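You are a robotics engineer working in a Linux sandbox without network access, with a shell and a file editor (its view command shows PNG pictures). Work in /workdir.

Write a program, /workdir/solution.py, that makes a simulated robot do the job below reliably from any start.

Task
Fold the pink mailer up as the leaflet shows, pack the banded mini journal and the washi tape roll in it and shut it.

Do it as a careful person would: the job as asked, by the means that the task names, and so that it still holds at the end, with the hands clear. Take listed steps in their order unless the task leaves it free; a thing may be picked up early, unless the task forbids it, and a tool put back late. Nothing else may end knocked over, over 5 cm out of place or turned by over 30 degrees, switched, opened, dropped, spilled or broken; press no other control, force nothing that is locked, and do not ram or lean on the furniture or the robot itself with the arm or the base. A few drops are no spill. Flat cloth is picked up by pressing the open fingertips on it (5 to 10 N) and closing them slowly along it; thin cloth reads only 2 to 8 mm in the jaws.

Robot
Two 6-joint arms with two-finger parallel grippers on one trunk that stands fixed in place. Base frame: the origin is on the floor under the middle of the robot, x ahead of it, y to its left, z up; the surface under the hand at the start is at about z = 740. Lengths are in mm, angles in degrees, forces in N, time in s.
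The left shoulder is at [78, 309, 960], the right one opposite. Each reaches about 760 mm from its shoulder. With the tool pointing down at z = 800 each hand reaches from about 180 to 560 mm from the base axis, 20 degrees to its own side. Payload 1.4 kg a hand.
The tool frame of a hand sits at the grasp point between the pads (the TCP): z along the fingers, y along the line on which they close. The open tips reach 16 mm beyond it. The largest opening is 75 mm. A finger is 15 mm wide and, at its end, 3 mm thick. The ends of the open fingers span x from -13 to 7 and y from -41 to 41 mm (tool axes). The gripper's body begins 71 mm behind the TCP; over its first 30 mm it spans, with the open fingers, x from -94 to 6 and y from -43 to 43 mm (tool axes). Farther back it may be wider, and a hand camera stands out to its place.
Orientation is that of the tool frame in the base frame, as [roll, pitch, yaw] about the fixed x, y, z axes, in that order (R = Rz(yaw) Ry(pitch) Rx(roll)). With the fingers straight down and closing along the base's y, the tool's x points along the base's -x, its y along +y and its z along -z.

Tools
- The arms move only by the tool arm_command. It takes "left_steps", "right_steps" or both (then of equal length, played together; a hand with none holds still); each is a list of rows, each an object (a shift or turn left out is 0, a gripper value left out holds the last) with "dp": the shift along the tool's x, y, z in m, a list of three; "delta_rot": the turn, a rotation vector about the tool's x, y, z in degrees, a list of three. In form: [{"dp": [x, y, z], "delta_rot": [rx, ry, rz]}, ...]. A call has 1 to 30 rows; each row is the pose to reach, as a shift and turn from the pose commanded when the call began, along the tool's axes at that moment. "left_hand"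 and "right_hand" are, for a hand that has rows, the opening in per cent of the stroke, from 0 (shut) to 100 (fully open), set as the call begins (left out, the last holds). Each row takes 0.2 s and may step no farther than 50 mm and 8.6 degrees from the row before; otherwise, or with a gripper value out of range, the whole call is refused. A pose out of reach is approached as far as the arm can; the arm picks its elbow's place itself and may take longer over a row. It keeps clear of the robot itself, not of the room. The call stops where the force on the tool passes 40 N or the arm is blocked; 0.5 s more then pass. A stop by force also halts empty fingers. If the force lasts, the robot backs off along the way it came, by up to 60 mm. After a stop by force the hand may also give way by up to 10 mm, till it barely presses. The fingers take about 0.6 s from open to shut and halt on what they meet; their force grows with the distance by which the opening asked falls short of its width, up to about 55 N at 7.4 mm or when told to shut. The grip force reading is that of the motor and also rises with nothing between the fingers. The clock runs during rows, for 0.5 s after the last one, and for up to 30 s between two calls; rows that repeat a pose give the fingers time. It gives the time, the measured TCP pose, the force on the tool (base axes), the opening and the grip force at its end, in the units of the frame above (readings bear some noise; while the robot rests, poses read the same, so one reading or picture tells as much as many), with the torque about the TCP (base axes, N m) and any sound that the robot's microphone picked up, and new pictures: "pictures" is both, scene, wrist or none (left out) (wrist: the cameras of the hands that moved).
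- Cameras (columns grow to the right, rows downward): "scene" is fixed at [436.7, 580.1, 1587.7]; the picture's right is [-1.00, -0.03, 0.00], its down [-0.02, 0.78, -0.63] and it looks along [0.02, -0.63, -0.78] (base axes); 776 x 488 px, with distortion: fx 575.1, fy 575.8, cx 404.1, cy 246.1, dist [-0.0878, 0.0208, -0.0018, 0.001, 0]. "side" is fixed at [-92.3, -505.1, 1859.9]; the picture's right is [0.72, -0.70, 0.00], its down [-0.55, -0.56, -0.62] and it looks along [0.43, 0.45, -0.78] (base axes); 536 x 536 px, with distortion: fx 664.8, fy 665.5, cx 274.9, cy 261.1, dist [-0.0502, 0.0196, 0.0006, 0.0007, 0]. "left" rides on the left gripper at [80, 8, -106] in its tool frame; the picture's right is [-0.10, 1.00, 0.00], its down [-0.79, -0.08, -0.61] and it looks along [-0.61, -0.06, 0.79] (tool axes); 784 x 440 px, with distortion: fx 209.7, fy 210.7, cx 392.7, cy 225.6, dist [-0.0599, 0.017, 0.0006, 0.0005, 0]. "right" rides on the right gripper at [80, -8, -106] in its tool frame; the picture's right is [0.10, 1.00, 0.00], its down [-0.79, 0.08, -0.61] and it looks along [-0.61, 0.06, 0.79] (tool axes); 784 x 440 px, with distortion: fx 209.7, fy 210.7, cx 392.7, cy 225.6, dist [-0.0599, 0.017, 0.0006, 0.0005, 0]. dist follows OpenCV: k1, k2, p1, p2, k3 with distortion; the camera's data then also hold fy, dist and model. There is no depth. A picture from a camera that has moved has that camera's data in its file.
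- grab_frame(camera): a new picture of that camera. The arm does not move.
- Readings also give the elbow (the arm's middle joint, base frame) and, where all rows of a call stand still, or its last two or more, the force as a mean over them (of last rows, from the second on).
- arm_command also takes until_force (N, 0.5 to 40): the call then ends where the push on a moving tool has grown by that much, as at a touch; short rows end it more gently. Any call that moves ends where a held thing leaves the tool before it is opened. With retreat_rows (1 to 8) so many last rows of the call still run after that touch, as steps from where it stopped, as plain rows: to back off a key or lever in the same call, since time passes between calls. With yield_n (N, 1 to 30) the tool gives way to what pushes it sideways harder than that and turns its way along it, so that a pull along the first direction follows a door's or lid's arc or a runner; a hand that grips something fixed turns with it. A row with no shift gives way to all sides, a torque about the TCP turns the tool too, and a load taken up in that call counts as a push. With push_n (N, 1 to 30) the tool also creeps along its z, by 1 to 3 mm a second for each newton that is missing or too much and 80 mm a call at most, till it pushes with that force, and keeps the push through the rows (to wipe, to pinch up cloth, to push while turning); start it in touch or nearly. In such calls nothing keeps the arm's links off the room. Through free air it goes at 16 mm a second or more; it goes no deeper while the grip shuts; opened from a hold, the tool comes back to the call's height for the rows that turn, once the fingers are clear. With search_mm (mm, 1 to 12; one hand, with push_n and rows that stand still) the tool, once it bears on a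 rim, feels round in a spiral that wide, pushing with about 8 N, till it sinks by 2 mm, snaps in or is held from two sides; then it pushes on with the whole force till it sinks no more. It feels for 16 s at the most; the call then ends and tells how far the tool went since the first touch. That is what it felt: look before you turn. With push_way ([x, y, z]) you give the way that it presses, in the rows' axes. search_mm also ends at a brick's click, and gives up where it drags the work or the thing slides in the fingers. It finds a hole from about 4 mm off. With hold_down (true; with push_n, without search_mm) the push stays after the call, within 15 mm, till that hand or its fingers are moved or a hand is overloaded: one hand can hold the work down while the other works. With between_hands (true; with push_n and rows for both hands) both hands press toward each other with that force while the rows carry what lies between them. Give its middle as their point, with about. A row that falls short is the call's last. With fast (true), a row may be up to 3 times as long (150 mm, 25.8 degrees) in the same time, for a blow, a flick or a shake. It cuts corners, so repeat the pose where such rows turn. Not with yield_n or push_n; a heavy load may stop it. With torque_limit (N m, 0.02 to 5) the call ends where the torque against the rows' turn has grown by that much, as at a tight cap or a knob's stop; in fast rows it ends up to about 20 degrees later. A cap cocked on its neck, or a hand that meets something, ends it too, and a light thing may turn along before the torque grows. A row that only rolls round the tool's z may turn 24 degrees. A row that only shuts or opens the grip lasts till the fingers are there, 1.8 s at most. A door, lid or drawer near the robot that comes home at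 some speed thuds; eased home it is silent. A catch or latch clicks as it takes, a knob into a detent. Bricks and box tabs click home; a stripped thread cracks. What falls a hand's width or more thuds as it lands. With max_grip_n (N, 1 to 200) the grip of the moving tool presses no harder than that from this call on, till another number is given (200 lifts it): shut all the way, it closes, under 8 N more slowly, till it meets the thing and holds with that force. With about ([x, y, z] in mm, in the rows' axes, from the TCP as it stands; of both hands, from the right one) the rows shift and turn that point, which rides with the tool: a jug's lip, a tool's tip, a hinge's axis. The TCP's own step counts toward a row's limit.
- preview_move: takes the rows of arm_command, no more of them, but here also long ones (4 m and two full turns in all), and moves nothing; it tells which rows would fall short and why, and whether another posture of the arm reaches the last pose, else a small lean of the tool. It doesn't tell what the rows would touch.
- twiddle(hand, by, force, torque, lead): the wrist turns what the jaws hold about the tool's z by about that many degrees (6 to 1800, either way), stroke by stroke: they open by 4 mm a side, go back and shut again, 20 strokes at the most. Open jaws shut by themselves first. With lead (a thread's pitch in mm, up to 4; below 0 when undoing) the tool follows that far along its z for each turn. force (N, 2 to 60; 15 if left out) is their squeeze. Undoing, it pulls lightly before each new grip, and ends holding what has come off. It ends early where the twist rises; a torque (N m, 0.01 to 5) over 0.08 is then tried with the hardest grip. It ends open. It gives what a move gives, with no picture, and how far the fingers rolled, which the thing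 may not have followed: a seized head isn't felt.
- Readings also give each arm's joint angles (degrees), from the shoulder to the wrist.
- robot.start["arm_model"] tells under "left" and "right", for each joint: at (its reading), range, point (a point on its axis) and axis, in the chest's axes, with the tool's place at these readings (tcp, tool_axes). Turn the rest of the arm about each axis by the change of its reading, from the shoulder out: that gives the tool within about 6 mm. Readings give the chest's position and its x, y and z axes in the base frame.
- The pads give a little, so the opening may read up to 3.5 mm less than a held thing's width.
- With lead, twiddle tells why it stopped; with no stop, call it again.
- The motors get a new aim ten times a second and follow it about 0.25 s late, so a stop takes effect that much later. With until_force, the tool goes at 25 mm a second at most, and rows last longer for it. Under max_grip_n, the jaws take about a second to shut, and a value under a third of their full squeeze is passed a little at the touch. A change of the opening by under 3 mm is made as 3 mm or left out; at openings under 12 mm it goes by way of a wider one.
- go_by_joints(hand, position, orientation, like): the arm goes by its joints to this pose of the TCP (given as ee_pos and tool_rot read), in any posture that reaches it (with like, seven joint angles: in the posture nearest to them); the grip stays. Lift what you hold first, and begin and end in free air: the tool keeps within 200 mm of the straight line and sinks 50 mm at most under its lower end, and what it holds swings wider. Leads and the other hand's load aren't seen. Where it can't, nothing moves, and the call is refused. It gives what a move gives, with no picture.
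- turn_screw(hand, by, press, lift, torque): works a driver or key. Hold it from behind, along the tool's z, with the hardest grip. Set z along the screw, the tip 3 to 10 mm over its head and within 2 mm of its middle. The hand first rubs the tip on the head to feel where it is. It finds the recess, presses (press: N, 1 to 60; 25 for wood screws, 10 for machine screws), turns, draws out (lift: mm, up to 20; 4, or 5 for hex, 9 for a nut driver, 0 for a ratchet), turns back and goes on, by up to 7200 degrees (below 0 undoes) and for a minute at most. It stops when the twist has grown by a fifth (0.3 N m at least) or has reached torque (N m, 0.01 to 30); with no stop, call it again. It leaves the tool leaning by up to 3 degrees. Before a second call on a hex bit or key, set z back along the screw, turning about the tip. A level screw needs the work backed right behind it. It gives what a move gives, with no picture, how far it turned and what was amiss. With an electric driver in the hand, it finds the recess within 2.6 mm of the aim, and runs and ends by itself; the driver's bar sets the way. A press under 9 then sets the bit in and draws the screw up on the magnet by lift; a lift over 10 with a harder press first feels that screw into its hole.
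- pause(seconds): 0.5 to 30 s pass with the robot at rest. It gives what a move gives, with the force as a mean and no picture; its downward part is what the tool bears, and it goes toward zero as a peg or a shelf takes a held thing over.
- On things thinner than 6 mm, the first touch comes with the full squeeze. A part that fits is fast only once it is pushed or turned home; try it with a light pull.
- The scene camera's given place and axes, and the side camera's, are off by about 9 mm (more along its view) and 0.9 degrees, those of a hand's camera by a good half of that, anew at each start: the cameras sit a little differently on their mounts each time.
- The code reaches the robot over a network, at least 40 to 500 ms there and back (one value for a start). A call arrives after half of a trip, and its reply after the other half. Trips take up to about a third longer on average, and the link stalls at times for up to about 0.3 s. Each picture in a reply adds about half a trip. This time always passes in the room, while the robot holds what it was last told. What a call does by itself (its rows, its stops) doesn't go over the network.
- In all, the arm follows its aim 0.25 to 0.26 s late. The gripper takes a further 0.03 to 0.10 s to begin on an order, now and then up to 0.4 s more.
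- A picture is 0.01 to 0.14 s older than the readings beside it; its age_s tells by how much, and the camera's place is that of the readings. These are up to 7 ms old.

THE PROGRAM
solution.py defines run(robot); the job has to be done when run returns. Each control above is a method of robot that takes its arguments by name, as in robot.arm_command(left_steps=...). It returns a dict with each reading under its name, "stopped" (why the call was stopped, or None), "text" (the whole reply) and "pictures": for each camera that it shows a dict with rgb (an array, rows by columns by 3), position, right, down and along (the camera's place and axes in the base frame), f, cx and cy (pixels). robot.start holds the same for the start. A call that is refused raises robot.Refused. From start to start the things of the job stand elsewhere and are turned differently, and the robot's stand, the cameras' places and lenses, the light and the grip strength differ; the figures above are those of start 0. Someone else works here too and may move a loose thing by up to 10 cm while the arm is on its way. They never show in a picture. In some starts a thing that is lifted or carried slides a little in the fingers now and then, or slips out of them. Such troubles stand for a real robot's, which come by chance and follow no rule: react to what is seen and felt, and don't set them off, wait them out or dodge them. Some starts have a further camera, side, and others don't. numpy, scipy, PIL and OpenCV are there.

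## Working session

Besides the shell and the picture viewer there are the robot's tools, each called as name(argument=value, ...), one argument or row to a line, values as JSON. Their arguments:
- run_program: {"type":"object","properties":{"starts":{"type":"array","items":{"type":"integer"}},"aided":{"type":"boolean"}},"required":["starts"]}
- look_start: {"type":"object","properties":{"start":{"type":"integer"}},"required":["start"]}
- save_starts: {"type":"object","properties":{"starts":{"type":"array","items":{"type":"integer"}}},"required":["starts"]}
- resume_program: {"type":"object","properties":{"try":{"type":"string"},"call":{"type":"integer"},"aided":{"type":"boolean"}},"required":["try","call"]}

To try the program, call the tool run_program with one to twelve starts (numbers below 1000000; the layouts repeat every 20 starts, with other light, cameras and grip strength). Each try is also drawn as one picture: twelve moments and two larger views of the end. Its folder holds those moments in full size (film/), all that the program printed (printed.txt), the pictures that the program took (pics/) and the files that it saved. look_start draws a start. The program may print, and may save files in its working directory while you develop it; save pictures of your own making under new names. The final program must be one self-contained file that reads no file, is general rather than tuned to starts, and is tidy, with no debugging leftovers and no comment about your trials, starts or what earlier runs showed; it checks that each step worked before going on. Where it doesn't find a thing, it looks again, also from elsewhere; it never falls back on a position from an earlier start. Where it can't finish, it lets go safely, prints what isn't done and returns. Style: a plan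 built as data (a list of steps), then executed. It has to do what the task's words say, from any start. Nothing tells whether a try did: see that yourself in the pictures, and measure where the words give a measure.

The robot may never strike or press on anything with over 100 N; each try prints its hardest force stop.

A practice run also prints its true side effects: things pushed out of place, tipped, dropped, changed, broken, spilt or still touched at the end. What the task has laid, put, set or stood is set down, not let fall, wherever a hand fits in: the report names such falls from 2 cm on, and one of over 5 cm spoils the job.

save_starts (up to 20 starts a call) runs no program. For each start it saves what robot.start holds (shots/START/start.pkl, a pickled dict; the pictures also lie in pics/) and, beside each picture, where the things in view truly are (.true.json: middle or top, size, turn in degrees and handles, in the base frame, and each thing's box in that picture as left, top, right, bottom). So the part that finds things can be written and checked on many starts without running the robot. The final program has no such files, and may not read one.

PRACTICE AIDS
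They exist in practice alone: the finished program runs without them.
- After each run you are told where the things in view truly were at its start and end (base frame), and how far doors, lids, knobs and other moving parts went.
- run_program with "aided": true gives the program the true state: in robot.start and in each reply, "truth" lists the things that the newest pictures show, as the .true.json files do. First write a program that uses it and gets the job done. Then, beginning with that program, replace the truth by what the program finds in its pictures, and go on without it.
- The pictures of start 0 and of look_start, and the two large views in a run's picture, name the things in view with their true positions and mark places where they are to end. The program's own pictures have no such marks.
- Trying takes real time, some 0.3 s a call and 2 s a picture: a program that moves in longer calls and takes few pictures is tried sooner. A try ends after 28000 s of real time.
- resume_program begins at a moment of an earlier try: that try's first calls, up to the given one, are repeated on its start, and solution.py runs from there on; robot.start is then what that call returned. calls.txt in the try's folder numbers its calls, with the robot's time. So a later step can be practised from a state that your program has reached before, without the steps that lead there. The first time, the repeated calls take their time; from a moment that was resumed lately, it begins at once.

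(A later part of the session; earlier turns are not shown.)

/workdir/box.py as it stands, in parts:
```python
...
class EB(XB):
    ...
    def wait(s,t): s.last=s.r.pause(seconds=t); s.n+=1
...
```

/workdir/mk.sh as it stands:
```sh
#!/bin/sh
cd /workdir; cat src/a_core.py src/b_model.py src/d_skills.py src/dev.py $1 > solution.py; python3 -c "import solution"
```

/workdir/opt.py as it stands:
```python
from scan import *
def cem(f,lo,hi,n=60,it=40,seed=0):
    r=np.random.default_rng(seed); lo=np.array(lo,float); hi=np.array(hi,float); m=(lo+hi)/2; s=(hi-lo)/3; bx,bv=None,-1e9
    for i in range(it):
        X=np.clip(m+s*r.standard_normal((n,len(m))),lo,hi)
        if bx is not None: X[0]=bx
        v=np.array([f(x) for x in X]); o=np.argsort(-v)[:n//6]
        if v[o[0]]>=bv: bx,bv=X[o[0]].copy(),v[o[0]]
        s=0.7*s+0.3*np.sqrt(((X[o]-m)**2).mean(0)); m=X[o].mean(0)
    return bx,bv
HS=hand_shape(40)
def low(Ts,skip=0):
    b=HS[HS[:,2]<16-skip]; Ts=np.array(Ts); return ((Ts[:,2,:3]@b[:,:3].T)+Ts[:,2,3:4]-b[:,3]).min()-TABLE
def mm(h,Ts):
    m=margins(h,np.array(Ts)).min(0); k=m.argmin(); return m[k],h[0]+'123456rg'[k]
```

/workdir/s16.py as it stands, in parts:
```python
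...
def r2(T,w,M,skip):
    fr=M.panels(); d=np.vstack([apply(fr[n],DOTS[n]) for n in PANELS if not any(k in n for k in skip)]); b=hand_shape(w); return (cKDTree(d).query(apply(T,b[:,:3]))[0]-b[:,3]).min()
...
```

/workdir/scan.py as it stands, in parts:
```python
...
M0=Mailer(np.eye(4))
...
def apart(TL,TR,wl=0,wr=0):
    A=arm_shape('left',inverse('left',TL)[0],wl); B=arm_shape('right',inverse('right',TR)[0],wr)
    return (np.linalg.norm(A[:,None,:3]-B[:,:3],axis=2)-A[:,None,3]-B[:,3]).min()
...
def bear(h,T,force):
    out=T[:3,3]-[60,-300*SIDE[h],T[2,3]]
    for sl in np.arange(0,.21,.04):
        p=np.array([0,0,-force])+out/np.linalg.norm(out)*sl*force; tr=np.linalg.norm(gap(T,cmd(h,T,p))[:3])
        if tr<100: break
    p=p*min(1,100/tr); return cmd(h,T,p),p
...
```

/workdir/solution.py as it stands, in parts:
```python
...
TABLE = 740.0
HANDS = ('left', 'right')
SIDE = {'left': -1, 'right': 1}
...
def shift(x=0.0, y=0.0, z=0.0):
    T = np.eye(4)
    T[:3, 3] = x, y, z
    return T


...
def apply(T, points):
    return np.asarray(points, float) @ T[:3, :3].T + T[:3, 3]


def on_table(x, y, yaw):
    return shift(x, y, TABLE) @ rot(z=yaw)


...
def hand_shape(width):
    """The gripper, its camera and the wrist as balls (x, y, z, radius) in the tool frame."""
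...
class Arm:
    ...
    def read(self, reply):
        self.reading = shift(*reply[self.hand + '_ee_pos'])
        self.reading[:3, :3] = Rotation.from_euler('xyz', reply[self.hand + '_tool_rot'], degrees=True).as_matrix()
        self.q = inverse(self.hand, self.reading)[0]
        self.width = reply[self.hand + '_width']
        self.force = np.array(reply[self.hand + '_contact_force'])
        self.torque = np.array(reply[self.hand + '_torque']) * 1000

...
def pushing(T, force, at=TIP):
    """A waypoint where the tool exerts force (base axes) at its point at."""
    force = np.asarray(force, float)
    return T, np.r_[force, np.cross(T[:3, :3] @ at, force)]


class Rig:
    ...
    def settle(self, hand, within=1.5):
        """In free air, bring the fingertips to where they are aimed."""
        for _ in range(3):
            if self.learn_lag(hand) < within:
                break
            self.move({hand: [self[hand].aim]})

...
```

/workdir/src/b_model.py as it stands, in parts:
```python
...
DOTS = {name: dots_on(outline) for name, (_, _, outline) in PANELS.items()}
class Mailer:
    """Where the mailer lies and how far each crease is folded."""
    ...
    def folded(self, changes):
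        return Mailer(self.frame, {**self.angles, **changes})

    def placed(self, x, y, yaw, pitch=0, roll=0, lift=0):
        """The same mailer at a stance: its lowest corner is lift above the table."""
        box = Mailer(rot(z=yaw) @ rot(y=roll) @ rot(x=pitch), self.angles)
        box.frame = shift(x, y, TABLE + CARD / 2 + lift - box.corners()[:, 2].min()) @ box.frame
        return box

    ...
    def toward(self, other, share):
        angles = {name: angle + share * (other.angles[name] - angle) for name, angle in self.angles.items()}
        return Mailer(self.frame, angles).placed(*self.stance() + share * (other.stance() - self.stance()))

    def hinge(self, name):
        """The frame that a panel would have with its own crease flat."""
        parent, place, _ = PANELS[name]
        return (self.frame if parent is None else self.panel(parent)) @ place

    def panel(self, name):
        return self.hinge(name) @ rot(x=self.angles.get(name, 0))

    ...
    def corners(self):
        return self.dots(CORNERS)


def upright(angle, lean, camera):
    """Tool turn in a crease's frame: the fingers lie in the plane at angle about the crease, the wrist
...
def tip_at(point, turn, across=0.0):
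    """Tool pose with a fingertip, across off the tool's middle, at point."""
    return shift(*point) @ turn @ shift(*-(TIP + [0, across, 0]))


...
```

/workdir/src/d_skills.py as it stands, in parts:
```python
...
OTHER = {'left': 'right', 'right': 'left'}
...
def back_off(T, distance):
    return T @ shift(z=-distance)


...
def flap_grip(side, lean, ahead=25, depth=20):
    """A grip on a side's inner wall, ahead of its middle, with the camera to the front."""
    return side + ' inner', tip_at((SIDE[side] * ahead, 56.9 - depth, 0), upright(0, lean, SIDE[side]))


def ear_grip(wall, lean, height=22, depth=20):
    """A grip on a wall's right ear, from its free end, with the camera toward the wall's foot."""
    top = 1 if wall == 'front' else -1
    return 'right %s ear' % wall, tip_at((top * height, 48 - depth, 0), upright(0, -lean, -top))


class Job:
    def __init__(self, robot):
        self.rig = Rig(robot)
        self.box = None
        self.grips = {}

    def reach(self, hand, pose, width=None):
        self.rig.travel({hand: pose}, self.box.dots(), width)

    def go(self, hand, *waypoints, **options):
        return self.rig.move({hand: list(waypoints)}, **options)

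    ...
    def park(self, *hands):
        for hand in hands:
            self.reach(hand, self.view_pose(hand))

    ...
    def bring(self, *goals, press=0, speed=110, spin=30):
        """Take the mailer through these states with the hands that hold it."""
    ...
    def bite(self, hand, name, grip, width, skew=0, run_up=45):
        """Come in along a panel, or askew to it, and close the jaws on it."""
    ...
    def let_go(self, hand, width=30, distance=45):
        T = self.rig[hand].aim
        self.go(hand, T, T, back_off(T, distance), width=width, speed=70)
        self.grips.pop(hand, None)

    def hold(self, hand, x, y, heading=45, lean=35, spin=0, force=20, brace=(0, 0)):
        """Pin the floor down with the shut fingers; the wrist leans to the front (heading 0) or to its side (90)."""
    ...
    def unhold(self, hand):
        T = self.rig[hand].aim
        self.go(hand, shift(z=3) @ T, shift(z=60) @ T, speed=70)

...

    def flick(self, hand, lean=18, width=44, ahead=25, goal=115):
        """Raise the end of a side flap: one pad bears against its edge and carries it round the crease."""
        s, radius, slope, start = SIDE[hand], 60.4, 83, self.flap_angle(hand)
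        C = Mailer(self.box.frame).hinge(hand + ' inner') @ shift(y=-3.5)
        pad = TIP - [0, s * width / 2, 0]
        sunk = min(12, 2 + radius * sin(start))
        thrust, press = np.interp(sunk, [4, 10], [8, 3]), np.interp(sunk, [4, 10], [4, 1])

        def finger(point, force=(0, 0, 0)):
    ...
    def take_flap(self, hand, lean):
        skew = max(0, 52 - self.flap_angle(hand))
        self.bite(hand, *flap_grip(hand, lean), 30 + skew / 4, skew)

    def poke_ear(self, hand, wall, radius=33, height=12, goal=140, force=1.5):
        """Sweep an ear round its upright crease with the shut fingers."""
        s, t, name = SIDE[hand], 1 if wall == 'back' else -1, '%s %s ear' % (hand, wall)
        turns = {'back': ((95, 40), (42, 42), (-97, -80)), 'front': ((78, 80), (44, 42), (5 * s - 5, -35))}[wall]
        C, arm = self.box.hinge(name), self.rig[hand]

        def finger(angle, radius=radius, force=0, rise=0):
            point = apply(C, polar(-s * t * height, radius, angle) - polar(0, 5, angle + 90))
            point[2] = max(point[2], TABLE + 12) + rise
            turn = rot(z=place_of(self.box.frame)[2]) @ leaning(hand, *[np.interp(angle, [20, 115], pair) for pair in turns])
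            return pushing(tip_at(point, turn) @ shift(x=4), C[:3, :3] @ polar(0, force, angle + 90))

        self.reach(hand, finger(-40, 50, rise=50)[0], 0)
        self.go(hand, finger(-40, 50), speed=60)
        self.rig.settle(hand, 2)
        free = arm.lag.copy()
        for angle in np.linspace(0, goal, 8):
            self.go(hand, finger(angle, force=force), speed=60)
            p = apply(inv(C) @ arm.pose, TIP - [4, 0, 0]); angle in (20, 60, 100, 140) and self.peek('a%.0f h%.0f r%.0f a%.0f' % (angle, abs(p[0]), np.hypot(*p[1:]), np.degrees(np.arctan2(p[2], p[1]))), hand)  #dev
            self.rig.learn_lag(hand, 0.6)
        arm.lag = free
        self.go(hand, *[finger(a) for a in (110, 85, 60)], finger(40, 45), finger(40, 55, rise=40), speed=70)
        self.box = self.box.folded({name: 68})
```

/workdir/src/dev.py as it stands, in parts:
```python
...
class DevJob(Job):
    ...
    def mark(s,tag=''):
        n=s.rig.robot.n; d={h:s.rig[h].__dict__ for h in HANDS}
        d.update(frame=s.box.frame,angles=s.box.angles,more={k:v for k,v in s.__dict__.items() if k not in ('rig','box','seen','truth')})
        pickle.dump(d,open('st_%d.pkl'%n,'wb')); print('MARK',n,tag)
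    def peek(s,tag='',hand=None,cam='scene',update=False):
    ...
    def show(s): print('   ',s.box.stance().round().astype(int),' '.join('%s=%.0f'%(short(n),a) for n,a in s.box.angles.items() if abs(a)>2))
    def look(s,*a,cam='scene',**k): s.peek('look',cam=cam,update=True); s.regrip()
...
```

```bash
cd /workdir; cat >> src/d_skills.py <<'E'

    def raise_flap(self, hand, outer=78, inner=18):
        """Break the foot crease of a side flap, leading it by its inner wall."""
        rest = self.box.angles[hand + ' inner']
        self.take_flap(hand, 25)
        free = self.rig[hand].lag.copy()
        self.bring(self.box.folded({hand + ' outer': 35, hand + ' inner': 35}), self.box.folded({hand + ' outer': outer, hand + ' inner': inner}))
        self.peek('raised', hand)  #dev
        self.rig.settle(hand, 3)
        self.peek('settled', hand)  #dev
        self.rig[hand].lag = free
        self.bring(self.box.folded({hand + ' outer': 40, hand + ' inner': rest}))
        self.let_go(hand)

    def roll_flap(self, hand, lean=30, ahead=15):
        """Push a raised side flap over the ears with one finger while the other backs it, then squeeze its tab home."""
        s, C = SIDE[hand], self.box.hinge(hand + ' outer')

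        def jaws(out, up, slope, width, force=(0, 0)):
            T = C @ tip_at((s * ahead, out, up), upright(slope, lean, s), -s * width / 2)
            return pushing(T, C[:3, :3] @ (0, *force))

        self.reach(hand, jaws(125, 45, 55, 48)[0], 48)
        self.rig.settle(hand, 2)
        for points, width in (([(95, 42, 55, 48, (-1, 0)), (55, 50, 55, 48, (-2, 0)), (16, 50, 55, 48, (-3, -1))], 48),
                              ([(2, 42, 55, 48, (-3, -2)), (1, 34, 60, 48, (-2, -4))], 48),
                              ([(1, 32, 72, 36, (-1, -3))], 36), ([(1, 32, 85, 24, (0, -2))], 24), ([(1, 32, 90, 9, (0, -2))] * 4, 0)):
            self.go(hand, *[jaws(*p) for p in points], speed=50, width=width, max_grip_n=20)
            self.peek('roll', hand)  #dev
        self.go(hand, jaws(1, 32, 90, 9)[0], width=30, dwell=2)
        self.go(hand, shift(z=60) @ jaws(1, 32, 90, 9)[0])
        self.box = self.box.folded({hand + part: 90 for part in (' outer', ' top', ' inner', ' front ear', ' back ear')})
E
cat > e19.py <<'E'
def run(robot):
    j=DevJob(robot,('053_start0',149)); r=j.rig
    j.raise_flap('left'); j.look(); j.mark(); j.show()
    j.roll_flap('left'); j.look(); j.mark(); j.show()
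E
./mk.sh e19.py
```

```text
(no output)
```

resume_program(
  try="053_start0",
  call=149,
  aided=true,
)

```text
start 0: the program ran to its end; ended at 339 s after 32 calls; force stops 0; side effects: mailer is still touched; mailer left inner is still touched; picture: runs/054_start0/film.png
truly, at the start (base frame, mm): pink mailer middle [390.0, 70.0, 741.0], turned -108.0 degrees; banded mini journal middle [508.0, -229.0, 752.0], turned -5.0 degrees; pink mailer inside top [394.0, 69.0, 743.0], turned -108.0 degrees; washi tape roll middle [495.0, -323.0, 752.0], turned 171.0 degrees; order board middle [503.0, -269.0, 742.0], turned -9.0 degrees; pink mailer right inner wall middle [333.0, -102.0, 741.0], turned to -0.0 degrees (shut 90.0, open 0.0); pink mailer right wall top middle [343.0, -72.0, 741.0], turned to -0.0 degrees (shut 90.0, open 0.0); pink mailer right back ear middle [431.0, -57.0, 741.0], turned to 0.0 degrees (shut 90.0, open 0.0); pink mailer right outer wall middle [353.0, -42.0, 741.0], turned to -0.0 degrees (shut 90.0, open 0.0); pink mailer right lid wing middle [511.0, -73.0, 741.0], turned to 0.0 degrees (shut 90.0, open 0.0); pink mailer right front ear middle [281.0, -7.0, 741.0], turned to -0.0 degrees (shut 90.0, open 0.0); pink mailer left front ear middle [349.0, 197.0, 741.0], turned to -0.0 degrees (shut 90.0, open 0.0); pink mailer back wall middle [467.0, 45.0, 741.0], turned to -0.0 degrees (shut 90.0, open 0.0); pink mailer left inner wall middle [447.0, 242.0, 741.0], turned to -0.0 degrees (shut 90.0, open 0.0); pink mailer lid middle [542.0, 20.0, 741.0], turned to -0.0 degrees (shut 90.0, open 0.0); pink mailer left wall top middle [437.0, 212.0, 741.0], turned to -0.0 degrees (shut 90.0, open 0.0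)
truly, at the end (base frame, mm): pink mailer middle [354.0, 171.0, 741.0], turned -92.0 degrees; banded mini journal middle [508.0, -229.0, 752.0], turned -5.0 degrees; pink mailer inside top [358.0, 171.0, 743.0], turned -92.0 degrees; washi tape roll middle [495.0, -323.0, 752.0], turned 171.0 degrees; pink mailer left inner wall middle [358.0, 258.0, 811.0], turned to 79.7 degrees (shut 90.0, open 0.0); pink mailer left wall top middle [359.0, 284.0, 798.0], turned to 14.1 degrees (shut 90.0, open 0.0); pink mailer front wall middle [295.0, 174.0, 769.0], turned to 73.4 degrees (shut 90.0, open 0.0); pink mailer right front ear middle [311.0, 79.0, 774.0], turned to 66.8 degrees (shut 90.0, open 0.0); pink mailer left front ear middle [320.0, 261.0, 774.0], turned to 80.2 degrees (shut 90.0, open 0.0); pink mailer left outer wall middle [358.0, 272.0, 768.0], turned to 65.5 degrees (shut 90.0, open 0.0); pink mailer right back ear middle [392.0, 77.0, 775.0], turned to 71.2 degrees (shut 90.0, open 0.0); pink mailer right outer wall middle [350.0, 54.0, 742.0], turned to 0.4 degrees (shut 90.0, open 0.0); pink mailer left back ear middle [399.0, 259.0, 775.0], turned to 78.3 degrees (shut 90.0, open 0.0); pink mailer back wall middle [416.0, 169.0, 769.0], turned to 68.7 degrees (shut 90.0, open 0.0); pink mailer left lid wing middle [450.0, 266.0, 842.0], turned to -0.0 degrees (shut 90.0, open 0.0); pink mailer right wall top middle [348.0, 21.0, 742.0], turned to 0.7 degrees (shut 90.0, open 0.0)
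truly, parts that move: pink mailer right inner wall turns from 90 (shut) to 0 (open) degrees: -0 at the start, -0 to 0.7 on the way, 0.6 at the end; pink mailer right wall top turns from 90 (shut) to 0 (open) degrees: -0 at the start, -0 to 0.8 on the way, 0.7 at the end; pink mailer right back ear turns from 90 (shut) to 0 (open) degrees: 0 at the start, -0.7 to 135.7 on the way, 71.2 at the end; pink mailer right outer wall turns from 90 (shut) to 0 (open) degrees: -0 at the start, -0 to 0.4 on the way, 0.4 at the end; pink mailer right lid wing turns from 90 (shut) to 0 (open) degrees: 0 at the start, -1.2 to 0 on the way, -1.1 at the end; pink mailer right front ear turns from 90 (shut) to 0 (open) degrees: -0 at the start, -0 to 127.6 on the way, 66.8 at the end; pink mailer left front ear turns from 90 (shut) to 0 (open) degrees: -0 at the start, -0 to 146 on the way, 80.2 at the end; pink mailer back wall turns from 90 (shut) to 0 (open) degrees: -0 at the start, -0 to 82.4 on the way, 68.7 at the end
153 in | err [-0.6  3.5  3.8] F [ 2.9 -3.   1.6] w 31.0
155 bitten lo=3 | err [-7.3  3.4 -0.4] F [-1.6 -0.7  0.1] w 2.0
157 raised lfe=82 lbe=80 lo=70 li=30 | err [-9.6  5.9 -0.8] F [-4.  -0.9 -0.3] w 2.0
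161 settled lfe=86 lbe=85 | err [0.7 5.4 2.7] F [-1.2  2.5 -1.3] w 2.0
164 look 
MARK 164 
    [354 171 -92   0   0  -1] front=74 back=69 lfe=77 lbe=75 lo=41 li=49 rfe=67 rbe=71
170 roll lfe=90 lbe=90 lo=90 lt=5 li=71 | err [ 6.8 -5.7 -0.6] F [-3.   0.8  1.4] w 48.1
172 roll lfe=105 lbe=102 lo=94 lt=9 li=95 | err [-4.1 -2.4 -2.5] F [-2.2 -2.4  4.6] w 48.1
174 roll lfe=100 lbe=98 lo=93 lt=12 li=121 | err [-3.3 -1.4 -4. ] F [-2.8  1.4  2.8] w 36.0
176 roll lfe=90 lbe=90 lo=90 lt=26 li=125 | err [-2.2 -1.5 -3.8] F [-0.9 -0.1  5.9] w 25.8
178 roll lfe=90 lbe=90 lo=90 lt=31 li=122 | err [ 3.9 -1.4 -2.8] F [ 0.9 -0.1  1.9] w 23.8
181 look lfe=80 lbe=78 lo=66 lt=14 li=80
MARK 181 
    [354 171 -92   0   0  -1] front=73 back=69 lfe=80 lbe=78 lo=66 lt=14 li=80 rfe=67 rbe=71
```

```bash
cd /workdir
cat s12.py; cat e16.py e15.py
```

```text
from opt import *
def grip(name,along,r,lean,cam): return tip_at((along,r,0),upright(0,lean,cam))
def ear(wall,lean,h=22,depth=20):
    name='right %s ear'%wall; s=np.sign(PANELS[name][2][0][0]); return name,tip_at((s*h,48-depth,0),upright(0,-lean,-s))
LAM=12;PHI=55
GL=grip('left inner',0,37,LAM,-1)
def ev(p,wall,show=False,dx=(0,)):
    x,y,yaw,al,lean,skew,x2,y2,yaw2,be,ga,z2,sk2=p; name,GR=ear(wall,lean)
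    M=M0.folded({'left':PHI,'back':85*(wall=='front')}); L=[];R=[];far=[]
    A=M.folded({name:skew}).placed(x,y,yaw,al); B=M.folded({wall:140,name:sk2}).placed(x2,y2,yaw2,be,ga,z2)
    C=M.folded({wall:86}).placed(*((x,y,yaw,al) if wall=='back' else END))
    S=[A,A.toward(B,.33),A.toward(B,.66),B,B.toward(C,.5),C]
    for d in dx:
      for i,s in enumerate(S):
        D=shift(d*(1,.66,.33,0,.5,1)[i]); L.append(D@s.panel('left inner')@GL); R.append(D@s.panel(name)@GR)
        if i in (0,5): R.append(R[-1]@shift(z=-45))
    far=max((c[:,0]-0.35*(c[:,2]-TABLE)).max() for c in (s.corners() for s in S[:3]))
    o=[mm('left',L),mm('right',R),((low(R)-(22 if wall=='back' else 0)),'lowR'),((low(L)),'lowL'),((540-far),'far')]
    if show: print(wall,p.round(0),[(round(a),b) for a,b in o])
    return min(a for a,b in o)
END=(350,200,-93)
if __name__=='__main__':
 for seed in (0,1):
  p,v=cem(lambda p:ev(p,'back',dx=(0,45)),[320,140,-125,25,5,0,300,60,-125,-20,-30,0,-10],[380,240,-60,45,20,30,400,240,-60,40,30,150,10],seed=seed,it=22,n=48); ev(p,'back',True,(0,45))
  p,v=cem(lambda p:ev(p,'front'),[300,215,-125,-50,20,0,300,60,-125,-20,-30,0,-10],[380,260,-55,-20,55,30,400,240,-60,40,30,150,10],seed=seed,it=22,n=48); ev(p,'front',True)
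def trial(j,hand,lean,slope,yaw,peak,press,thrust=8,speed=40,width=44,ahead=25):
    s,radius=SIDE[hand],60.4; arm=j.rig[hand]
    C=Mailer(j.box.frame).hinge(hand+' inner')@shift(y=-3.5); pad=TIP-[0,s*width/2,0]
    def finger(p,f=(0,0,0)): return pushing(C@tip_at(p,rot(z=-s*yaw)@upright(slope,lean,s),pad[1]),C[:3,:3]@f,pad)
    def at(): return apply(inv(C)@arm.pose,pad)[1:]-(radius,0)
    e=polar(s*ahead,radius,0)
    j.go(hand,finger(e+(0,6,8)),speed=50,width=width); j.rig.settle(hand,1); o=[]
    j.go(hand,finger(e+(0,6,-3)),finger(e+(0,6,-2),down(press)),speed=14); o.append(at())
    j.go(hand,*[finger(e+(0,0,-2),(0,-t,-press)) for t in (peak*.4,peak)],speed=14); o.append(at())
    j.go(hand,*[finger(polar(s*ahead,radius,a)+(0,0,-2),polar(0,1.2+a/25,a+90)-polar(0,thrust,a)) for a in (0,11,23)],speed=speed); o.append(at())
    t=things(j.rig.robot.grab_frame(camera='left')); a=sum(t[tname(hand+n)]['now'] for n in (' top',' inner'))
    j.rig.wait(4); t=things(j.rig.robot.grab_frame(camera='left')); b=sum(t[tname(hand+n)]['now'] for n in (' top',' inner'))
    print('lean',lean,'slope',slope,'yaw',yaw,'peak',peak,'press',press,'|',*o,'=> %.1f %.1f'%(a,b),'m',(place_of(inv(j.box.frame)@on_table(*t['pink mailer']['centre'][:2],t['pink mailer']['yaw'])) if 'pink mailer' in t else ''))
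    j.go(hand,finger(e+(0,6,18)),speed=50)
    if 'pink mailer' in t: j.box.frame=on_table(*t['pink mailer']['centre'][:2],t['pink mailer']['yaw'])
def run(robot):
    j=DevJob(robot,('044_start0',4)); r=j.rig
    C=j.box.hinge('left inner'); j.reach('left',C@tip_at((-25,62,35),upright(83,10,-1),15),30)
    for p in [(25,83,10,11,4),(12,83,12,11,4),(12,83,25,11,4),(25,83,0,11,4),(25,83,10,11,4,5),(25,86,10,11,4)]*2:
        trial(j,'left',*p)
def run(robot):
    j=DevJob(robot,('044_start0',4)); r=j.rig
    j.flick('left'); j.unhold('right'); j.park('right'); j.look(); j.mark()
    j.take_flap('left',12); assert r['left'].width>1
    j.bring(j.box.folded({'left':125}),press=4); j.peek('swung','left')
    j.bring(j.box.folded({'left':55}),press=2); j.peek('back','left'); j.mark()
    j.bring(j.box.placed(360,220,-98,35)); j.look(); j.mark()
    j.bite('right',*ear_grip('back',18),55,18); j.mark(); assert r['right'].width>1
    j.bring(j.box.folded({'back':140,'right back ear':0}).placed(390,150,-98,10,-12,50)); j.peek('twisted','right'); j.mark()
    r.wait(30); j.peek('held','right')
    j.bring(j.box.folded({'back':86}).placed(360,220,-98,35)); j.peek('eased','right')
    j.let_go('right'); j.look(); j.mark(); j.dump()
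```

```bash
cd /workdir; cat > s17.py <<'E'
from opt import *
import sys
exec(open('src/d_skills.py').read())
GL=flap_grip('left',12)[1]; TW=float(sys.argv[2]); wall=sys.argv[1]
def rr(T,M,names):
    d=np.vstack([apply(M.panel(n),DOTS[n]) for n in names]); b=hand_shape(2); return (cKDTree(d).query(apply(T,b[:,:3]))[0]-b[:,3]).min()
def ev(p,show=False):
    x,y,yaw,al,lean,x2,y2,yaw2,be,ga,z2,sk2,phi,h=p; name,GR=ear_grip(wall,lean,h)
    M=M0.folded({'left inner':52,'back':80*(wall=='front')}); L=[];R=[]
    A=M.folded({name:18 if wall=='back' else 8}).placed(x,y,yaw,al); B=M.folded({wall:TW,name:sk2,'left inner':phi}).placed(x2,y2,yaw2,be,ga,z2)
    C=M.folded({wall:86}).placed(*((x,y,yaw,al) if wall=='back' else END))
    S=[A,A.toward(B,.33),A.toward(B,.66),B,B.toward(C,.5),C]
    for i,s in enumerate(S):
        L.append(s.panel('left inner')@GL); R.append(s.panel(name)@GR)
        if i in (0,5): R.append(R[-1]@shift(z=-45))
    far=max((c[:,0]-0.35*(c[:,2]-TABLE)).max() for c in (s.corners() for s in S[:3]))
    o=[mm('left',L),mm('right',R),((low(R)-(22 if wall=='back' else 0)),'lowR'),((low(L)),'lowL'),((540-far),'far'),(rr(B.panel(name)@GR,B,['right outer','right inner','back','lid','right wing','right back ear'][:2 if wall=='back' else 6])+12,'flap')]
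    if show: print(wall,p.round(0).astype(int),[(round(a),b) for a,b in o])
    return min(a for a,b in o)
END=(355,200,-93)
for seed in (0,1):
  if wall=='back': p,v=cem(ev,[340,200,-125,25,5,300,60,-125,-20,-35,0,-10,35,15],[380,240,-60,45,20,400,240,-60,50,30,170,10,65,34],seed=seed,it=22,n=48)
  else: p,v=cem(ev,[300,215,-125,-50,20,300,60,-125,-20,-30,0,-10,35,15],[380,260,-55,-20,55,400,240,-60,50,30,170,10,65,34],seed=seed,it=22,n=48)
  ev(p,True)
E
(python3 s17.py back 162 & python3 s17.py front 162; wait)
```

```text
back [ 361  222 -102   36   20  335  234  -93    3  -10   73  -10   61   34] [(24, 'l4'), (19, 'rg'), (59, 'lowR'), (64, 'lowL'), (39, 'far'), (14, 'flap')]
back [368 225 -94  36  20 357 112 -98   5  -7  86 -10  55  34] [(17, 'lg'), (18, 'r3'), (60, 'lowR'), (64, 'lowL'), (36, 'far'), (14, 'flap')]
front [310 220 -57 -39  30 381 240 -79  36   6 127 -10  65  32] [(12, 'lg'), (16, 'r6'), (12, 'lowR'), (17, 'lowL'), (74, 'far'), (10, 'flap')]
front [ 301  225  -64  -44   30  393  119 -103   31  -12   52  -10   48   32] [(10, 'lg'), (17, 'rg'), (12, 'lowR'), (17, 'lowL'), (71, 'far'), (9, 'flap')]
```

```bash
cd /workdir; cat > s18.py <<'E'
import sys
sys.argv=['','back','160']; exec(open('s17.py').read().split('for seed')[0])
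ev(np.array([360,220,-98,35,20,357,130,-98,5,-7,86,-10,55,32]),True)
wall='front'
for p in ([368,225,-62,-33,45,393,125,-103,31,-12,52,-10,50,32],[368,225,-62,-33,40,393,125,-103,31,-12,52,-10,50,32],[340,222,-60,-39,35,393,125,-103,31,-12,52,-10,50,32],[340,222,-60,-39,35,381,200,-88,36,0,110,-10,55,32],[368,225,-62,-33,45,340,115,-101,20,5,115,-10,52,32]): ev(np.array(p),True)
E
python3 s18.py
```

```text
back [360 220 -98  35  20 357 130 -98   5  -7  86 -10  55  32] [(21, 'lg'), (21, 'rg'), (55, 'lowR'), (63, 'lowL'), (36, 'far'), (16, 'flap')]
front [ 368  225  -62  -33   45  393  125 -103   31  -12   52  -10   50   32] [(13, 'lg'), (25, 'rg'), (32, 'lowR'), (17, 'lowL'), (28, 'far'), (5, 'flap')]
front [ 368  225  -62  -33   40  393  125 -103   31  -12   52  -10   50   32] [(13, 'lg'), (26, 'rg'), (32, 'lowR'), (17, 'lowL'), (28, 'far'), (7, 'flap')]
front [ 340  222  -60  -39   35  393  125 -103   31  -12   52  -10   50   32] [(9, 'lg'), (23, 'r6'), (26, 'lowR'), (17, 'lowL'), (46, 'far'), (9, 'flap')]
front [340 222 -60 -39  35 381 200 -88  36   0 110 -10  55  32] [(5, 'lg'), (23, 'r6'), (26, 'lowR'), (17, 'lowL'), (46, 'far'), (9, 'flap')]
front [ 368  225  -62  -33   45  340  115 -101   20    5  115  -10   52   32] [(19, 'lg'), (25, 'rg'), (32, 'lowR'), (17, 'lowL'), (28, 'far'), (5, 'flap')]
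```

```bash
cd /workdir; python3 - <<'E'
s=open('src/d_skills.py').read()
s=s.replace("ahead=25, goal=115):","ahead=25, goal=85):")
s=s.replace("def ear_grip(wall, lean, height=22, depth=20)","def ear_grip(wall, lean, height=32, depth=20)")
open('src/d_skills.py','w').write(s)
s=open('src/dev.py').read()
s+='''def play(robot,steps,state=None,first=None,last=None):
    j=DevJob(robot,state); names=[n for n,_ in steps]
    i0=names.index(first) if first else 0; i1=names.index(last)+1 if last else len(steps)
    for n,f in steps[i0:i1]:
        f(j); j.look(); j.mark(n); j.show()
'''
open('src/dev.py','w').write(s)
E
cat > e20.py <<'E'
def s_flick(j): j.flick('left'); j.unhold('right'); j.park('right')
def s_handle(j):
    j.take_flap('left',12); assert j.rig['left'].width>1
    j.bring(j.box.placed(360,220,-98,35))
def s_back(j):
    j.bite('right',*ear_grip('back',20),55,18); assert j.rig['right'].width>1
    j.bring(j.box.folded({'back':160,'right back ear':-8}).placed(357,130,-98,5,-7,86)); j.peek('twisted','right',cam='scene right')
    j.rig.wait(30)
    j.bring(j.box.folded({'back':86,'right back ear':0}).placed(360,220,-98,35)); j.let_go('right')
def s_tilt(j): j.bring(j.box.placed(365,222,-80,0,0,15)); j.peek('level'); j.bring(j.box.placed(368,225,-62,-33))
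def s_front(j):
    j.bite('right',*ear_grip('front',40),55,8); assert j.rig['right'].width>1
    j.bring(j.box.folded({'front':160,'right front ear':-8}).placed(340,115,-101,20,5,115)); j.peek('twisted','right')
    j.rig.wait(30); j.rig.wait(30)
    B=j.box.folded({'front':86,'right front ear':0})
    j.bring(B.placed(355,200,-93,0,0,30),B.placed(355,200,-93)); j.let_go('right')
def s_ears1(j):
    j.let_go('left'); j.look(); j.hold('left',-30,-21,45,35,force=14); j.look()
    j.poke_ear('right','back'); j.look(); j.poke_ear('right','front')
def s_ears2(j):
    j.unhold('left'); j.park('left','right'); j.look()
    j.hold('right',30,-21,45,35,force=14); j.look()
    j.poke_ear('left','front'); j.look(); j.box=j.box.folded({'back':88}); j.poke_ear('left','back')
STEPS=[('flick',s_flick),('handle',s_handle),('back',s_back),('tilt',s_tilt),('front',s_front),('ears1',s_ears1),('ears2',s_ears2),
 ('raiseL',lambda j:j.raise_flap('left')),('rollL',lambda j:j.roll_flap('left'))]
E
cat e20.py > e.py; echo "def run(robot): play(robot,STEPS,('044_start0',4),'flick','front')" >> e.py; ./mk.sh e.py
```

```text
(no output)
```

resume_program(
  try="044_start0",
  call=4,
  aided=true,
)

```text
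start 0: the program ran to its end; ended at 196 s after 56 calls; force stops 0; side effects: mailer left inner is still touched; picture: runs/055_start0/film.png
truly, at the start (base frame, mm): pink mailer middle [390.0, 70.0, 741.0], turned -108.0 degrees; banded mini journal middle [508.0, -229.0, 752.0], turned -5.0 degrees; pink mailer inside top [394.0, 69.0, 743.0], turned -108.0 degrees; washi tape roll middle [495.0, -323.0, 752.0], turned 171.0 degrees; order board middle [503.0, -269.0, 742.0], turned -9.0 degrees; pink mailer right inner wall middle [333.0, -102.0, 741.0], turned to -0.0 degrees (shut 90.0, open 0.0); pink mailer right wall top middle [343.0, -72.0, 741.0], turned to -0.0 degrees (shut 90.0, open 0.0); pink mailer right back ear middle [431.0, -57.0, 741.0], turned to 0.0 degrees (shut 90.0, open 0.0); pink mailer right outer wall middle [353.0, -42.0, 741.0], turned to -0.0 degrees (shut 90.0, open 0.0); pink mailer right lid wing middle [511.0, -73.0, 741.0], turned to 0.0 degrees (shut 90.0, open 0.0); pink mailer right front ear middle [281.0, -7.0, 741.0], turned to -0.0 degrees (shut 90.0, open 0.0); pink mailer left front ear middle [349.0, 197.0, 741.0], turned to -0.0 degrees (shut 90.0, open 0.0); pink mailer back wall middle [467.0, 45.0, 741.0], turned to -0.0 degrees (shut 90.0, open 0.0); pink mailer left inner wall middle [447.0, 242.0, 741.0], turned to -0.0 degrees (shut 90.0, open 0.0); pink mailer lid middle [542.0, 20.0, 741.0], turned to -0.0 degrees (shut 90.0, open 0.0); pink mailer left wall top middle [437.0, 212.0, 741.0], turned to -0.0 degrees (shut 90.0, open 0.0)
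truly, at the end (base frame, mm): pink mailer middle [362.0, 203.0, 742.0], turned -92.0 degrees; banded mini journal middle [508.0, -229.0, 752.0], turned -5.0 degrees; pink mailer inside top [366.0, 203.0, 743.0], turned -92.0 degrees; washi tape roll middle [495.0, -323.0, 752.0], turned 171.0 degrees; pink mailer left inner wall middle [368.0, 375.0, 764.0], turned to 43.9 degrees (shut 90.0, open 0.0); pink mailer left wall top middle [367.0, 353.0, 744.0], turned to 0.5 degrees (shut 90.0, open 0.0); pink mailer right front ear middle [304.0, 98.0, 769.0], turned to -0.5 degrees (shut 90.0, open 0.0); pink mailer left outer wall middle [366.0, 320.0, 743.0], turned to 2.0 degrees (shut 90.0, open 0.0); pink mailer left front ear middle [310.0, 312.0, 769.0], turned to -4.5 degrees (shut 90.0, open 0.0); pink mailer right wall top middle [357.0, 53.0, 742.0], turned to 0.6 degrees (shut 90.0, open 0.0); pink mailer right inner wall middle [356.0, 22.0, 742.0], turned to 0.4 degrees (shut 90.0, open 0.0); pink mailer right outer wall middle [358.0, 86.0, 742.0], turned to 0.1 degrees (shut 90.0, open 0.0); pink mailer left back ear middle [431.0, 308.0, 765.0], turned to -9.7 degrees (shut 90.0, open 0.0); pink mailer right back ear middle [423.0, 94.0, 766.0], turned to -6.3 degrees (shut 90.0, open 0.0); pink mailer left lid wing middle [459.0, 298.0, 841.0], turned to -0.0 degrees (shut 90.0, open 0.0); pink mailer front wall middle [308.0, 205.0, 770.0], turned to 84.5 degrees (shut 90.0, open 0.0)
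truly, parts that move: pink mailer right inner wall turns from 90 (shut) to 0 (open) degrees: -0 at the start, -0 to 0.5 on the way, 0.4 at the end; pink mailer right wall top turns from 90 (shut) to 0 (open) degrees: -0 at the start, -0 to 0.7 on the way, 0.6 at the end; pink mailer right back ear turns from 90 (shut) to 0 (open) degrees: 0 at the start, -21.1 to 17.5 on the way, -6.3 at the end; pink mailer right outer wall turns from 90 (shut) to 0 (open) degrees: -0 at the start, -0.3 to 2 on the way, 0.1 at the end; pink mailer right lid wing turns from 90 (shut) to 0 (open) degrees: 0 at the start, -1.6 to 0 on the way, -1.6 at the end; pink mailer right front ear turns from 90 (shut) to 0 (open) degrees: -0 at the start, -13.7 to 9.2 on the way, -0.5 at the end; pink mailer left front ear turns from 90 (shut) to 0 (open) degrees: -0 at the start, -15.9 to -0 on the way, -4.5 at the end; pink mailer back wall turns from 90 (shut) to 0 (open) degrees: -0 at the start, -0.8 to 86.3 on the way, 86.3 at the end
11 thrust | err [ 2.7  0.5 -1. ] F [-11.9   0.8   4.7] w 44.9
13 flicked lt=9 li=94 | err [11.6  1.3 -1.2] F [-0.8 -3.2  2.2] w 44.1
17 look li=47
MARK 17 flick
    [ 391   70 -109    0    0   -1] li=47
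22 in | err [-2.5  0.1  0.6] F [-1.8  2.2 -1.2] w 31.0
24 bitten moved [ 3 -3  0  0  0  0] | err [-1.5 -2.1 -2.9] F [-1.9  1.7  0.3] w 2.3
26 look li=49 moved [14  3 -3  0  0  0]
MARK 26 handle
    [362 205 -98  35   0   0] li=49
32 in | err [ 3.  -3.3 -0.1] F [ 2.  -0.8  0.9] w 55.1
34 bitten front~4 lo=3 moved [ 0 -1 -3  0  0  0] | err [ 0.9 -1.7 -3.3] F [-0.9  1.6 -0.4] w 2.0
37 twisted back~141 lbe=-9 lo=-3 li=44 rbe=-20 moved [ -4  -2 -17   8   9  -5] | err [  0.4  -3.6 -15.6] F [-2.3  1.5  1.3] w 3.2
41 look lbe=-10 rbe=-6 moved [ 1  2 -2  0  1  0]
MARK 41 back
    [362 219 -98  35   0  -1] front=3 back=86 lbe=-10 li=49 rbe=-6
43 level li=45 moved [-4 -3 -7  1  4 -1]
45 look back~79 li=44 moved [  1 -12  -5   1   4  -2]
MARK 45 tilt
    [357 218 -65 -32   2  -2] back=79 lbe=-10 li=44 rbe=-6
51 in | err [-1.6 -2.1  3.4] F [ 0.9 -2.4  0.3] w 55.1
53 bitten | err [-2.6 -1.   2.3] F [ 0.4 -0.2 -0.9] w 2.0
55 twisted front=138 back~65 lfe=-4 lo=-1 rfe=-13 moved [ -7   0 -18 -10   4   5] | err [-3.4  8.2 -7.2] F [ 2.6 -3.3  0.7] w 2.9
60 look back~67 lfe=-4 moved [-3  7  0  0  0  1]
MARK 60 front
    [362 203 -92   0   0   0] front=84 back=67 lfe=-4 lbe=-10 li=44 rbe=-6
```

```bash
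cd /workdir
python3 - <<'E'
s=open('/workdir/src/d_skills.py').read()
a=s.index("def ear_grip"); b=s.index("class Job")
s=s[:a]+'''def ear_grip(side, wall, lean, height=32, depth=20):
    """A grip on an ear, from its free end, with the camera toward the wall's foot."""
    top = SIDE[side] * (1 if wall == 'front' else -1)
    return '%s %s ear' % (side, wall), tip_at((top * height, 48 - depth, 0), upright(0, -lean, -top))


'''+s[b:]
open('/workdir/src/d_skills.py','w').write(s)
E
sed -i "s/ear_grip('back'/ear_grip('right','back'/;s/ear_grip('front'/ear_grip('right','front'/" e20.py
cat > s19.py <<'E'
exec(open('s16.py').read().split('for hand in')[0])
for hand in HANDS:
 oh=OTHER[hand]; s=SIDE[oh]
 for lean,h,dp in ((35,28,18),(42,26,14),(48,25,10)):
  n,g=ear_grip(hand,'back',lean,h,dp); o=[]
  for pos in ((355,150,-93),(355,225,-93),(385,190,-93)):
    M=Mailer(on_table(*pos)).folded({'front':82,hand+' inner':50,**{a+' '+b+' ear':75 for a in HANDS for b in ('front','back')}})
    S=[M.folded({'back':b}) for b in (65,92)]; Ts=[m.panel(n)@g for m in S]; Ts.append(back_off(Ts[0],40))
    C=M.hinge(oh+' outer'); R=[C@tip_at((s*15,*B),upright(th,30,s),-s*w/2) for th,w,B in ((55,48,(2,35)),(90,30,(2,30)))]
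    Hc=bear(hand,Ts[1],8)[0]
    o.append('%3.0f %s room %3.0f %3.0f low %3.0f apart %3.0f'%(*mm(hand,Ts),r2(Ts[0],24,S[0],[n]),r2(Ts[1],2,S[1],[' ear']),low(Ts),min(apart(*((Hc,T) if hand=='left' else (T,Hc))) for T in R)))
  print(hand,lean,' | '.join(o))
E
python3 s19.py
```

```text
left 35   8 l3 room   6   9 low  16 apart  78 |  10 l3 room   6   9 low  16 apart  80 |  16 l3 room   6   9 low  16 apart  84
left 42  13 l3 room  -3  -1 low  26 apart  69 |  15 l3 room  -3  -1 low  26 apart  76 |  20 l3 room  -3  -1 low  26 apart  76
left 48  17 lg room  -3  -5 low  25 apart  63 |  17 lg room  -3  -5 low  25 apart  71 |  24 l3 room  -3  -5 low  25 apart  70
right 35  16 rg room   6   9 low  16 apart  93 |  16 rg room   6   9 low  16 apart  92 |  25 rg room   6   9 low  16 apart  95
right 42  13 rg room  -3  -1 low  26 apart  83 |  13 rg room  -3  -1 low  26 apart  82 |  23 rg room  -3  -1 low  26 apart  85
right 48  13 rg room  -2  -4 low  25 apart  77 |  13 rg room  -2  -4 low  25 apart  75 |  22 rr room  -2  -4 low  25 apart  78
```

```bash
cd /workdir; cat >> src/d_skills.py <<'E'

    def stay(self, hand):
        """Hold the back wall upright, and the mailer down, by a back ear."""
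        self.bite(hand, *ear_grip(hand, 'back', 35, 28, 18), 28, run_up=35)
        self.bring(self.box.folded({'back': 91, hand + ' back ear': 85}), press=8, speed=40)
        self.peek('stay', hand)  #dev
E
sed -i 's/ahead=25, goal=85):/ahead=25, goal=62):/' src/d_skills.py
python3 - <<'E'
s=open('/workdir/e20.py').read()
s=s[:s.index("def s_ears1")]+'''def s_ears1(j):
    j.hold('right',30,-21,45,35,force=14); j.let_go('left'); j.look()
    j.poke_ear('left','back'); j.look(); j.poke_ear('left','front')
def s_ears2(j):
    j.unhold('right'); j.park('right','left'); j.look()
    j.hold('left',-30,-21,45,35,force=18,brace=(3,0)); j.look()
    j.poke_ear('right','front'); j.look(); j.box=j.box.folded({'back':85}); j.poke_ear('right','back')
def s_stay(j): j.unhold('left'); j.park('left'); j.look(); j.stay('left')
STEPS=[('flick',s_flick),('handle',s_handle),('back',s_back),('tilt',s_tilt),('front',s_front),('ears1',s_ears1),('ears2',s_ears2),
 ('flickR',lambda j:j.flick('right')),('raiseR',lambda j:j.raise_flap('right',70,18)),('stay',s_stay),('rollR',lambda j:j.roll_flap('right'))]
'''
open('/workdir/e20.py','w').write(s)
s=open('/workdir/src/d_skills.py').read()
s=s.replace("angle in (20, 60, 100, 140) and","angle in (20, 140) and")
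open('/workdir/src/d_skills.py','w').write(s)
E
cat e20.py > e.py; echo "def run(robot): play(robot,STEPS,('055_start0',60),'ears1')" >> e.py; ./mk.sh e.py
```

```text
(no output)
```

resume_program(
  try="055_start0",
  call=60,
  aided=true,
)

```text
start 0: the program crashed; ended at 340 s after 90 calls; force stops 0; side effects: mailer is still touched; picture: runs/056_start0/film.png
truly, at the start (base frame, mm): pink mailer middle [390.0, 70.0, 741.0], turned -108.0 degrees; banded mini journal middle [508.0, -229.0, 752.0], turned -5.0 degrees; pink mailer inside top [394.0, 69.0, 743.0], turned -108.0 degrees; washi tape roll middle [495.0, -323.0, 752.0], turned 171.0 degrees; order board middle [503.0, -269.0, 742.0], turned -9.0 degrees; pink mailer right inner wall middle [333.0, -102.0, 741.0], turned to -0.0 degrees (shut 90.0, open 0.0); pink mailer right wall top middle [343.0, -72.0, 741.0], turned to -0.0 degrees (shut 90.0, open 0.0); pink mailer right back ear middle [431.0, -57.0, 741.0], turned to 0.0 degrees (shut 90.0, open 0.0); pink mailer right outer wall middle [353.0, -42.0, 741.0], turned to -0.0 degrees (shut 90.0, open 0.0); pink mailer right lid wing middle [511.0, -73.0, 741.0], turned to 0.0 degrees (shut 90.0, open 0.0); pink mailer right front ear middle [281.0, -7.0, 741.0], turned to -0.0 degrees (shut 90.0, open 0.0); pink mailer left front ear middle [349.0, 197.0, 741.0], turned to -0.0 degrees (shut 90.0, open 0.0); pink mailer back wall middle [467.0, 45.0, 741.0], turned to -0.0 degrees (shut 90.0, open 0.0); pink mailer left inner wall middle [447.0, 242.0, 741.0], turned to -0.0 degrees (shut 90.0, open 0.0); pink mailer lid middle [542.0, 20.0, 741.0], turned to -0.0 degrees (shut 90.0, open 0.0); pink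 mailer left wall top middle [437.0, 212.0, 741.0], turned to -0.0 degrees (shut 90.0, open 0.0)
truly, at the end (base frame, mm): pink mailer middle [365.0, 200.0, 741.0], turned -95.0 degrees; banded mini journal middle [508.0, -229.0, 752.0], turned -5.0 degrees; pink mailer inside top [369.0, 200.0, 743.0], turned -95.0 degrees; washi tape roll middle [495.0, -323.0, 752.0], turned 171.0 degrees; pink mailer front wall middle [307.0, 205.0, 769.0], turned to 76.0 degrees (shut 90.0, open 0.0); pink mailer right inner wall middle [350.0, 21.0, 750.0], turned to 5.5 degrees (shut 90.0, open 0.0); pink mailer left front ear middle [336.0, 294.0, 773.0], turned to 75.0 degrees (shut 90.0, open 0.0); pink mailer right wall top middle [353.0, 51.0, 742.0], turned to 9.0 degrees (shut 90.0, open 0.0); pink mailer back wall middle [426.0, 195.0, 769.0], turned to 72.1 degrees (shut 90.0, open 0.0); pink mailer left outer wall middle [375.0, 317.0, 742.0], turned to 0.2 degrees (shut 90.0, open 0.0); pink mailer left back ear middle [415.0, 294.0, 773.0], turned to 56.2 degrees (shut 90.0, open 0.0); pink mailer right outer wall middle [356.0, 83.0, 742.0], turned to 0.1 degrees (shut 90.0, open 0.0); pink mailer right front ear middle [319.0, 109.0, 773.0], turned to 64.2 degrees (shut 90.0, open 0.0); pink mailer left wall top middle [378.0, 350.0, 742.0], turned to 1.0 degrees (shut 90.0, open 0.0); pink mailer right back ear middle [397.0, 105.0, 774.0], turned to 69.8 degrees (shut 90.0, open 0.0); pink mailer lid middle [450.0, 193.0, 844.0], turned to -0.3 degrees (shut 90.0, open 0.0)
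truly, parts that move: pink mailer right inner wall turns from 90 (shut) to 0 (open) degrees: -0 at the start, -0 to 20.7 on the way, 5.5 at the end; pink mailer right wall top turns from 90 (shut) to 0 (open) degrees: -0 at the start, -0 to 27.6 on the way, 9 at the end; pink mailer right back ear turns from 90 (shut) to 0 (open) degrees: 0 at the start, -21.1 to 133.4 on the way, 69.8 at the end; pink mailer right outer wall turns from 90 (shut) to 0 (open) degrees: -0 at the start, -0.3 to 2 on the way, 0.1 at the end; pink mailer right lid wing turns from 90 (shut) to 0 (open) degrees: 0 at the start, -1.6 to 0.1 on the way, 0.1 at the end; pink mailer right front ear turns from 90 (shut) to 0 (open) degrees: -0 at the start, -13.7 to 123.2 on the way, 64.2 at the end; pink mailer left front ear turns from 90 (shut) to 0 (open) degrees: -0 at the start, -15.9 to 142.2 on the way, 75 at the end; pink mailer back wall turns from 90 (shut) to 0 (open) degrees: -0 at the start, -0.8 to 95 on the way, 72.1 at the end
fe=75 lbe=56 li=46 rbe=-6
104 look 
109 hold rt~4 | err [ 1.9 -6.2 -3.1] F [-3.4  3.1 15.3] w 0.0
110 look rt~4
116 a20 h17 r29 a15 rfe=38 rt=0 | err [-5.1 -0.4  5.1] F [ 2.3 -3.7  0.4] w 0.0
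123 a140 h10 r30 a126 rfe=123 rt=0 | err [ 4.3 -0.6 -1.8] F [ 3.6 -0.9  1.2] w 0.0
125 look rfe=64 rt=0
130 a20 h6 r37 a11 back=72 rbe=18 | err [ 3.4 -0.8 -5.6] F [-0.6  3.3 -1.5] w 0.0
137 a140 h16 r32 a135 back=72 rbe=133 | err [-0.1  3.   4.2] F [ 3.4 -2.9  1.5] w 0.0
139 look back=72
MARK 139 ears2
    [365 200 -95   0   0  -1] front=76 back=72 lfe=75 lbe=56 li=46 rfe=64 rbe=70
145 thrust | err [-9.   0.3  2.8] F [12.9 -1.8  2.2] w 45.2
147 flicked rt=28 ri=21 | err [ 6.3 -0.3 -7.2] F [ 7.5 -0.9  2.2] w 44.7
149 look rt=9 ri=6
MARK 149 flickR
    [365 200 -95   0   0  -1] front=76 back=72 lfe=75 lbe=56 li=46 rfe=64 rbe=70 rt=9 ri=6
150 !! right hand out of reach, approached as far as the arm can: row 5 (row 5: the arm would meet the robot's body; short by 17.0 mm and 5.0 degrees)
Traceback (most recent call last):
  File "solution.py", line 746, in run
    def run(robot): play(robot,STEPS,('055_start0',60),'ears1')
                    ~~~~^^^^^^^^^^^^^^^^^^^^^^^^^^^^^^^^^^^^^^^
  File "solution.py", line 719, in play
    f(j); j.look(); j.mark(n); j.show()
    ~^^^
  File "solution.py", line 745, in <lambda>
    ('flickR',lambda j:j.flick('right')),('raiseR',lambda j:j.raise_flap('right',70,18)),('stay',s_stay),('rollR',lambda j:j.roll_flap('right'))]
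                                                            ~~~~~~~~~~~~^^^^^^^^^^^^^^^
  File "solution.py", line 615, in raise_flap
    self.take_flap(hand, 25)
    ~~~~~~~~~~~~~~^^^^^^^^^^
  File "solution.py", line 586, in take_flap
    self.bite(hand, *flap_grip(hand, lean), 30 + skew / 4, skew)
    ~~~~~~~~~^^^^^^^^^^^^^^^^^^^^^^^^^^^^^^^^^^^^^^^^^^^^^^^^^^^
  File "solution.py", line 512, in bite
    self.reach(hand, back_off(opened, run_up), width)
    ~~~~~~~~~~^^^^^^^^^^^^^^^^^^^^^^^^^^^^^^^^^^^^^^^
  File "solution.py", line 477, in reach
    self.rig.travel({hand: pose}, self.box.dots(), width)
    ~~~~~~~~~~~~~~~^^^^^^^^^^^^^^^^^^^^^^^^^^^^^^^^^^^^^^
  File "solution.py", line 315, in travel
    raise Trouble('an arm was stopped on its way')
<run_path>.Trouble: an arm was stopped on its way
```

```bash
cd /workdir; head -12 runs/056_start0/printed.txt; grep -n "150 " runs/056_start0/calls.txt
```

```text
66 hold front=76 | err [ 1.7 -4.6 -3.2] F [ 1.1 -0.4 13.9] w 0.0
68 look front=76
76 a20 h14 r31 a15 back=85 lbe=0 | err [ 2.7 -0.8  2.4] F [-2.9  6.  -2.9] w 0.0
83 a140 h2 r61 a131 back=79 lbe=133 moved [ 2  0  0  0  0 -1] | err [ 18.  -23.2  -0.7] F [0.5 0.2 3.1] w 0.0
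85 look back=65 lbe=56 moved [ 3  3  0  0  0 -3]
91 a20 h13 r31 a9 lfe=58 | err [ 2.6 -2.2  0.2] F [ 0.1 -2.  -0.2] w 0.0
98 a140 h11 r30 a134 lfe=142 | err [-1.4 -3.4 -1.4] F [-3.4  3.2 -3.2] w 0.0
100 look lfe=75
MARK 100 ears1
    [365 200 -95   0   0  -1] front=76 back=65 lfe=75 lbe=56 li=46 rbe=-6
104 look 
109 hold rt~4 | err [ 1.9 -6.2 -3.1] F [-3.4  3.1 15.3] w 0.0
150:150 339.8 s arm_command
```

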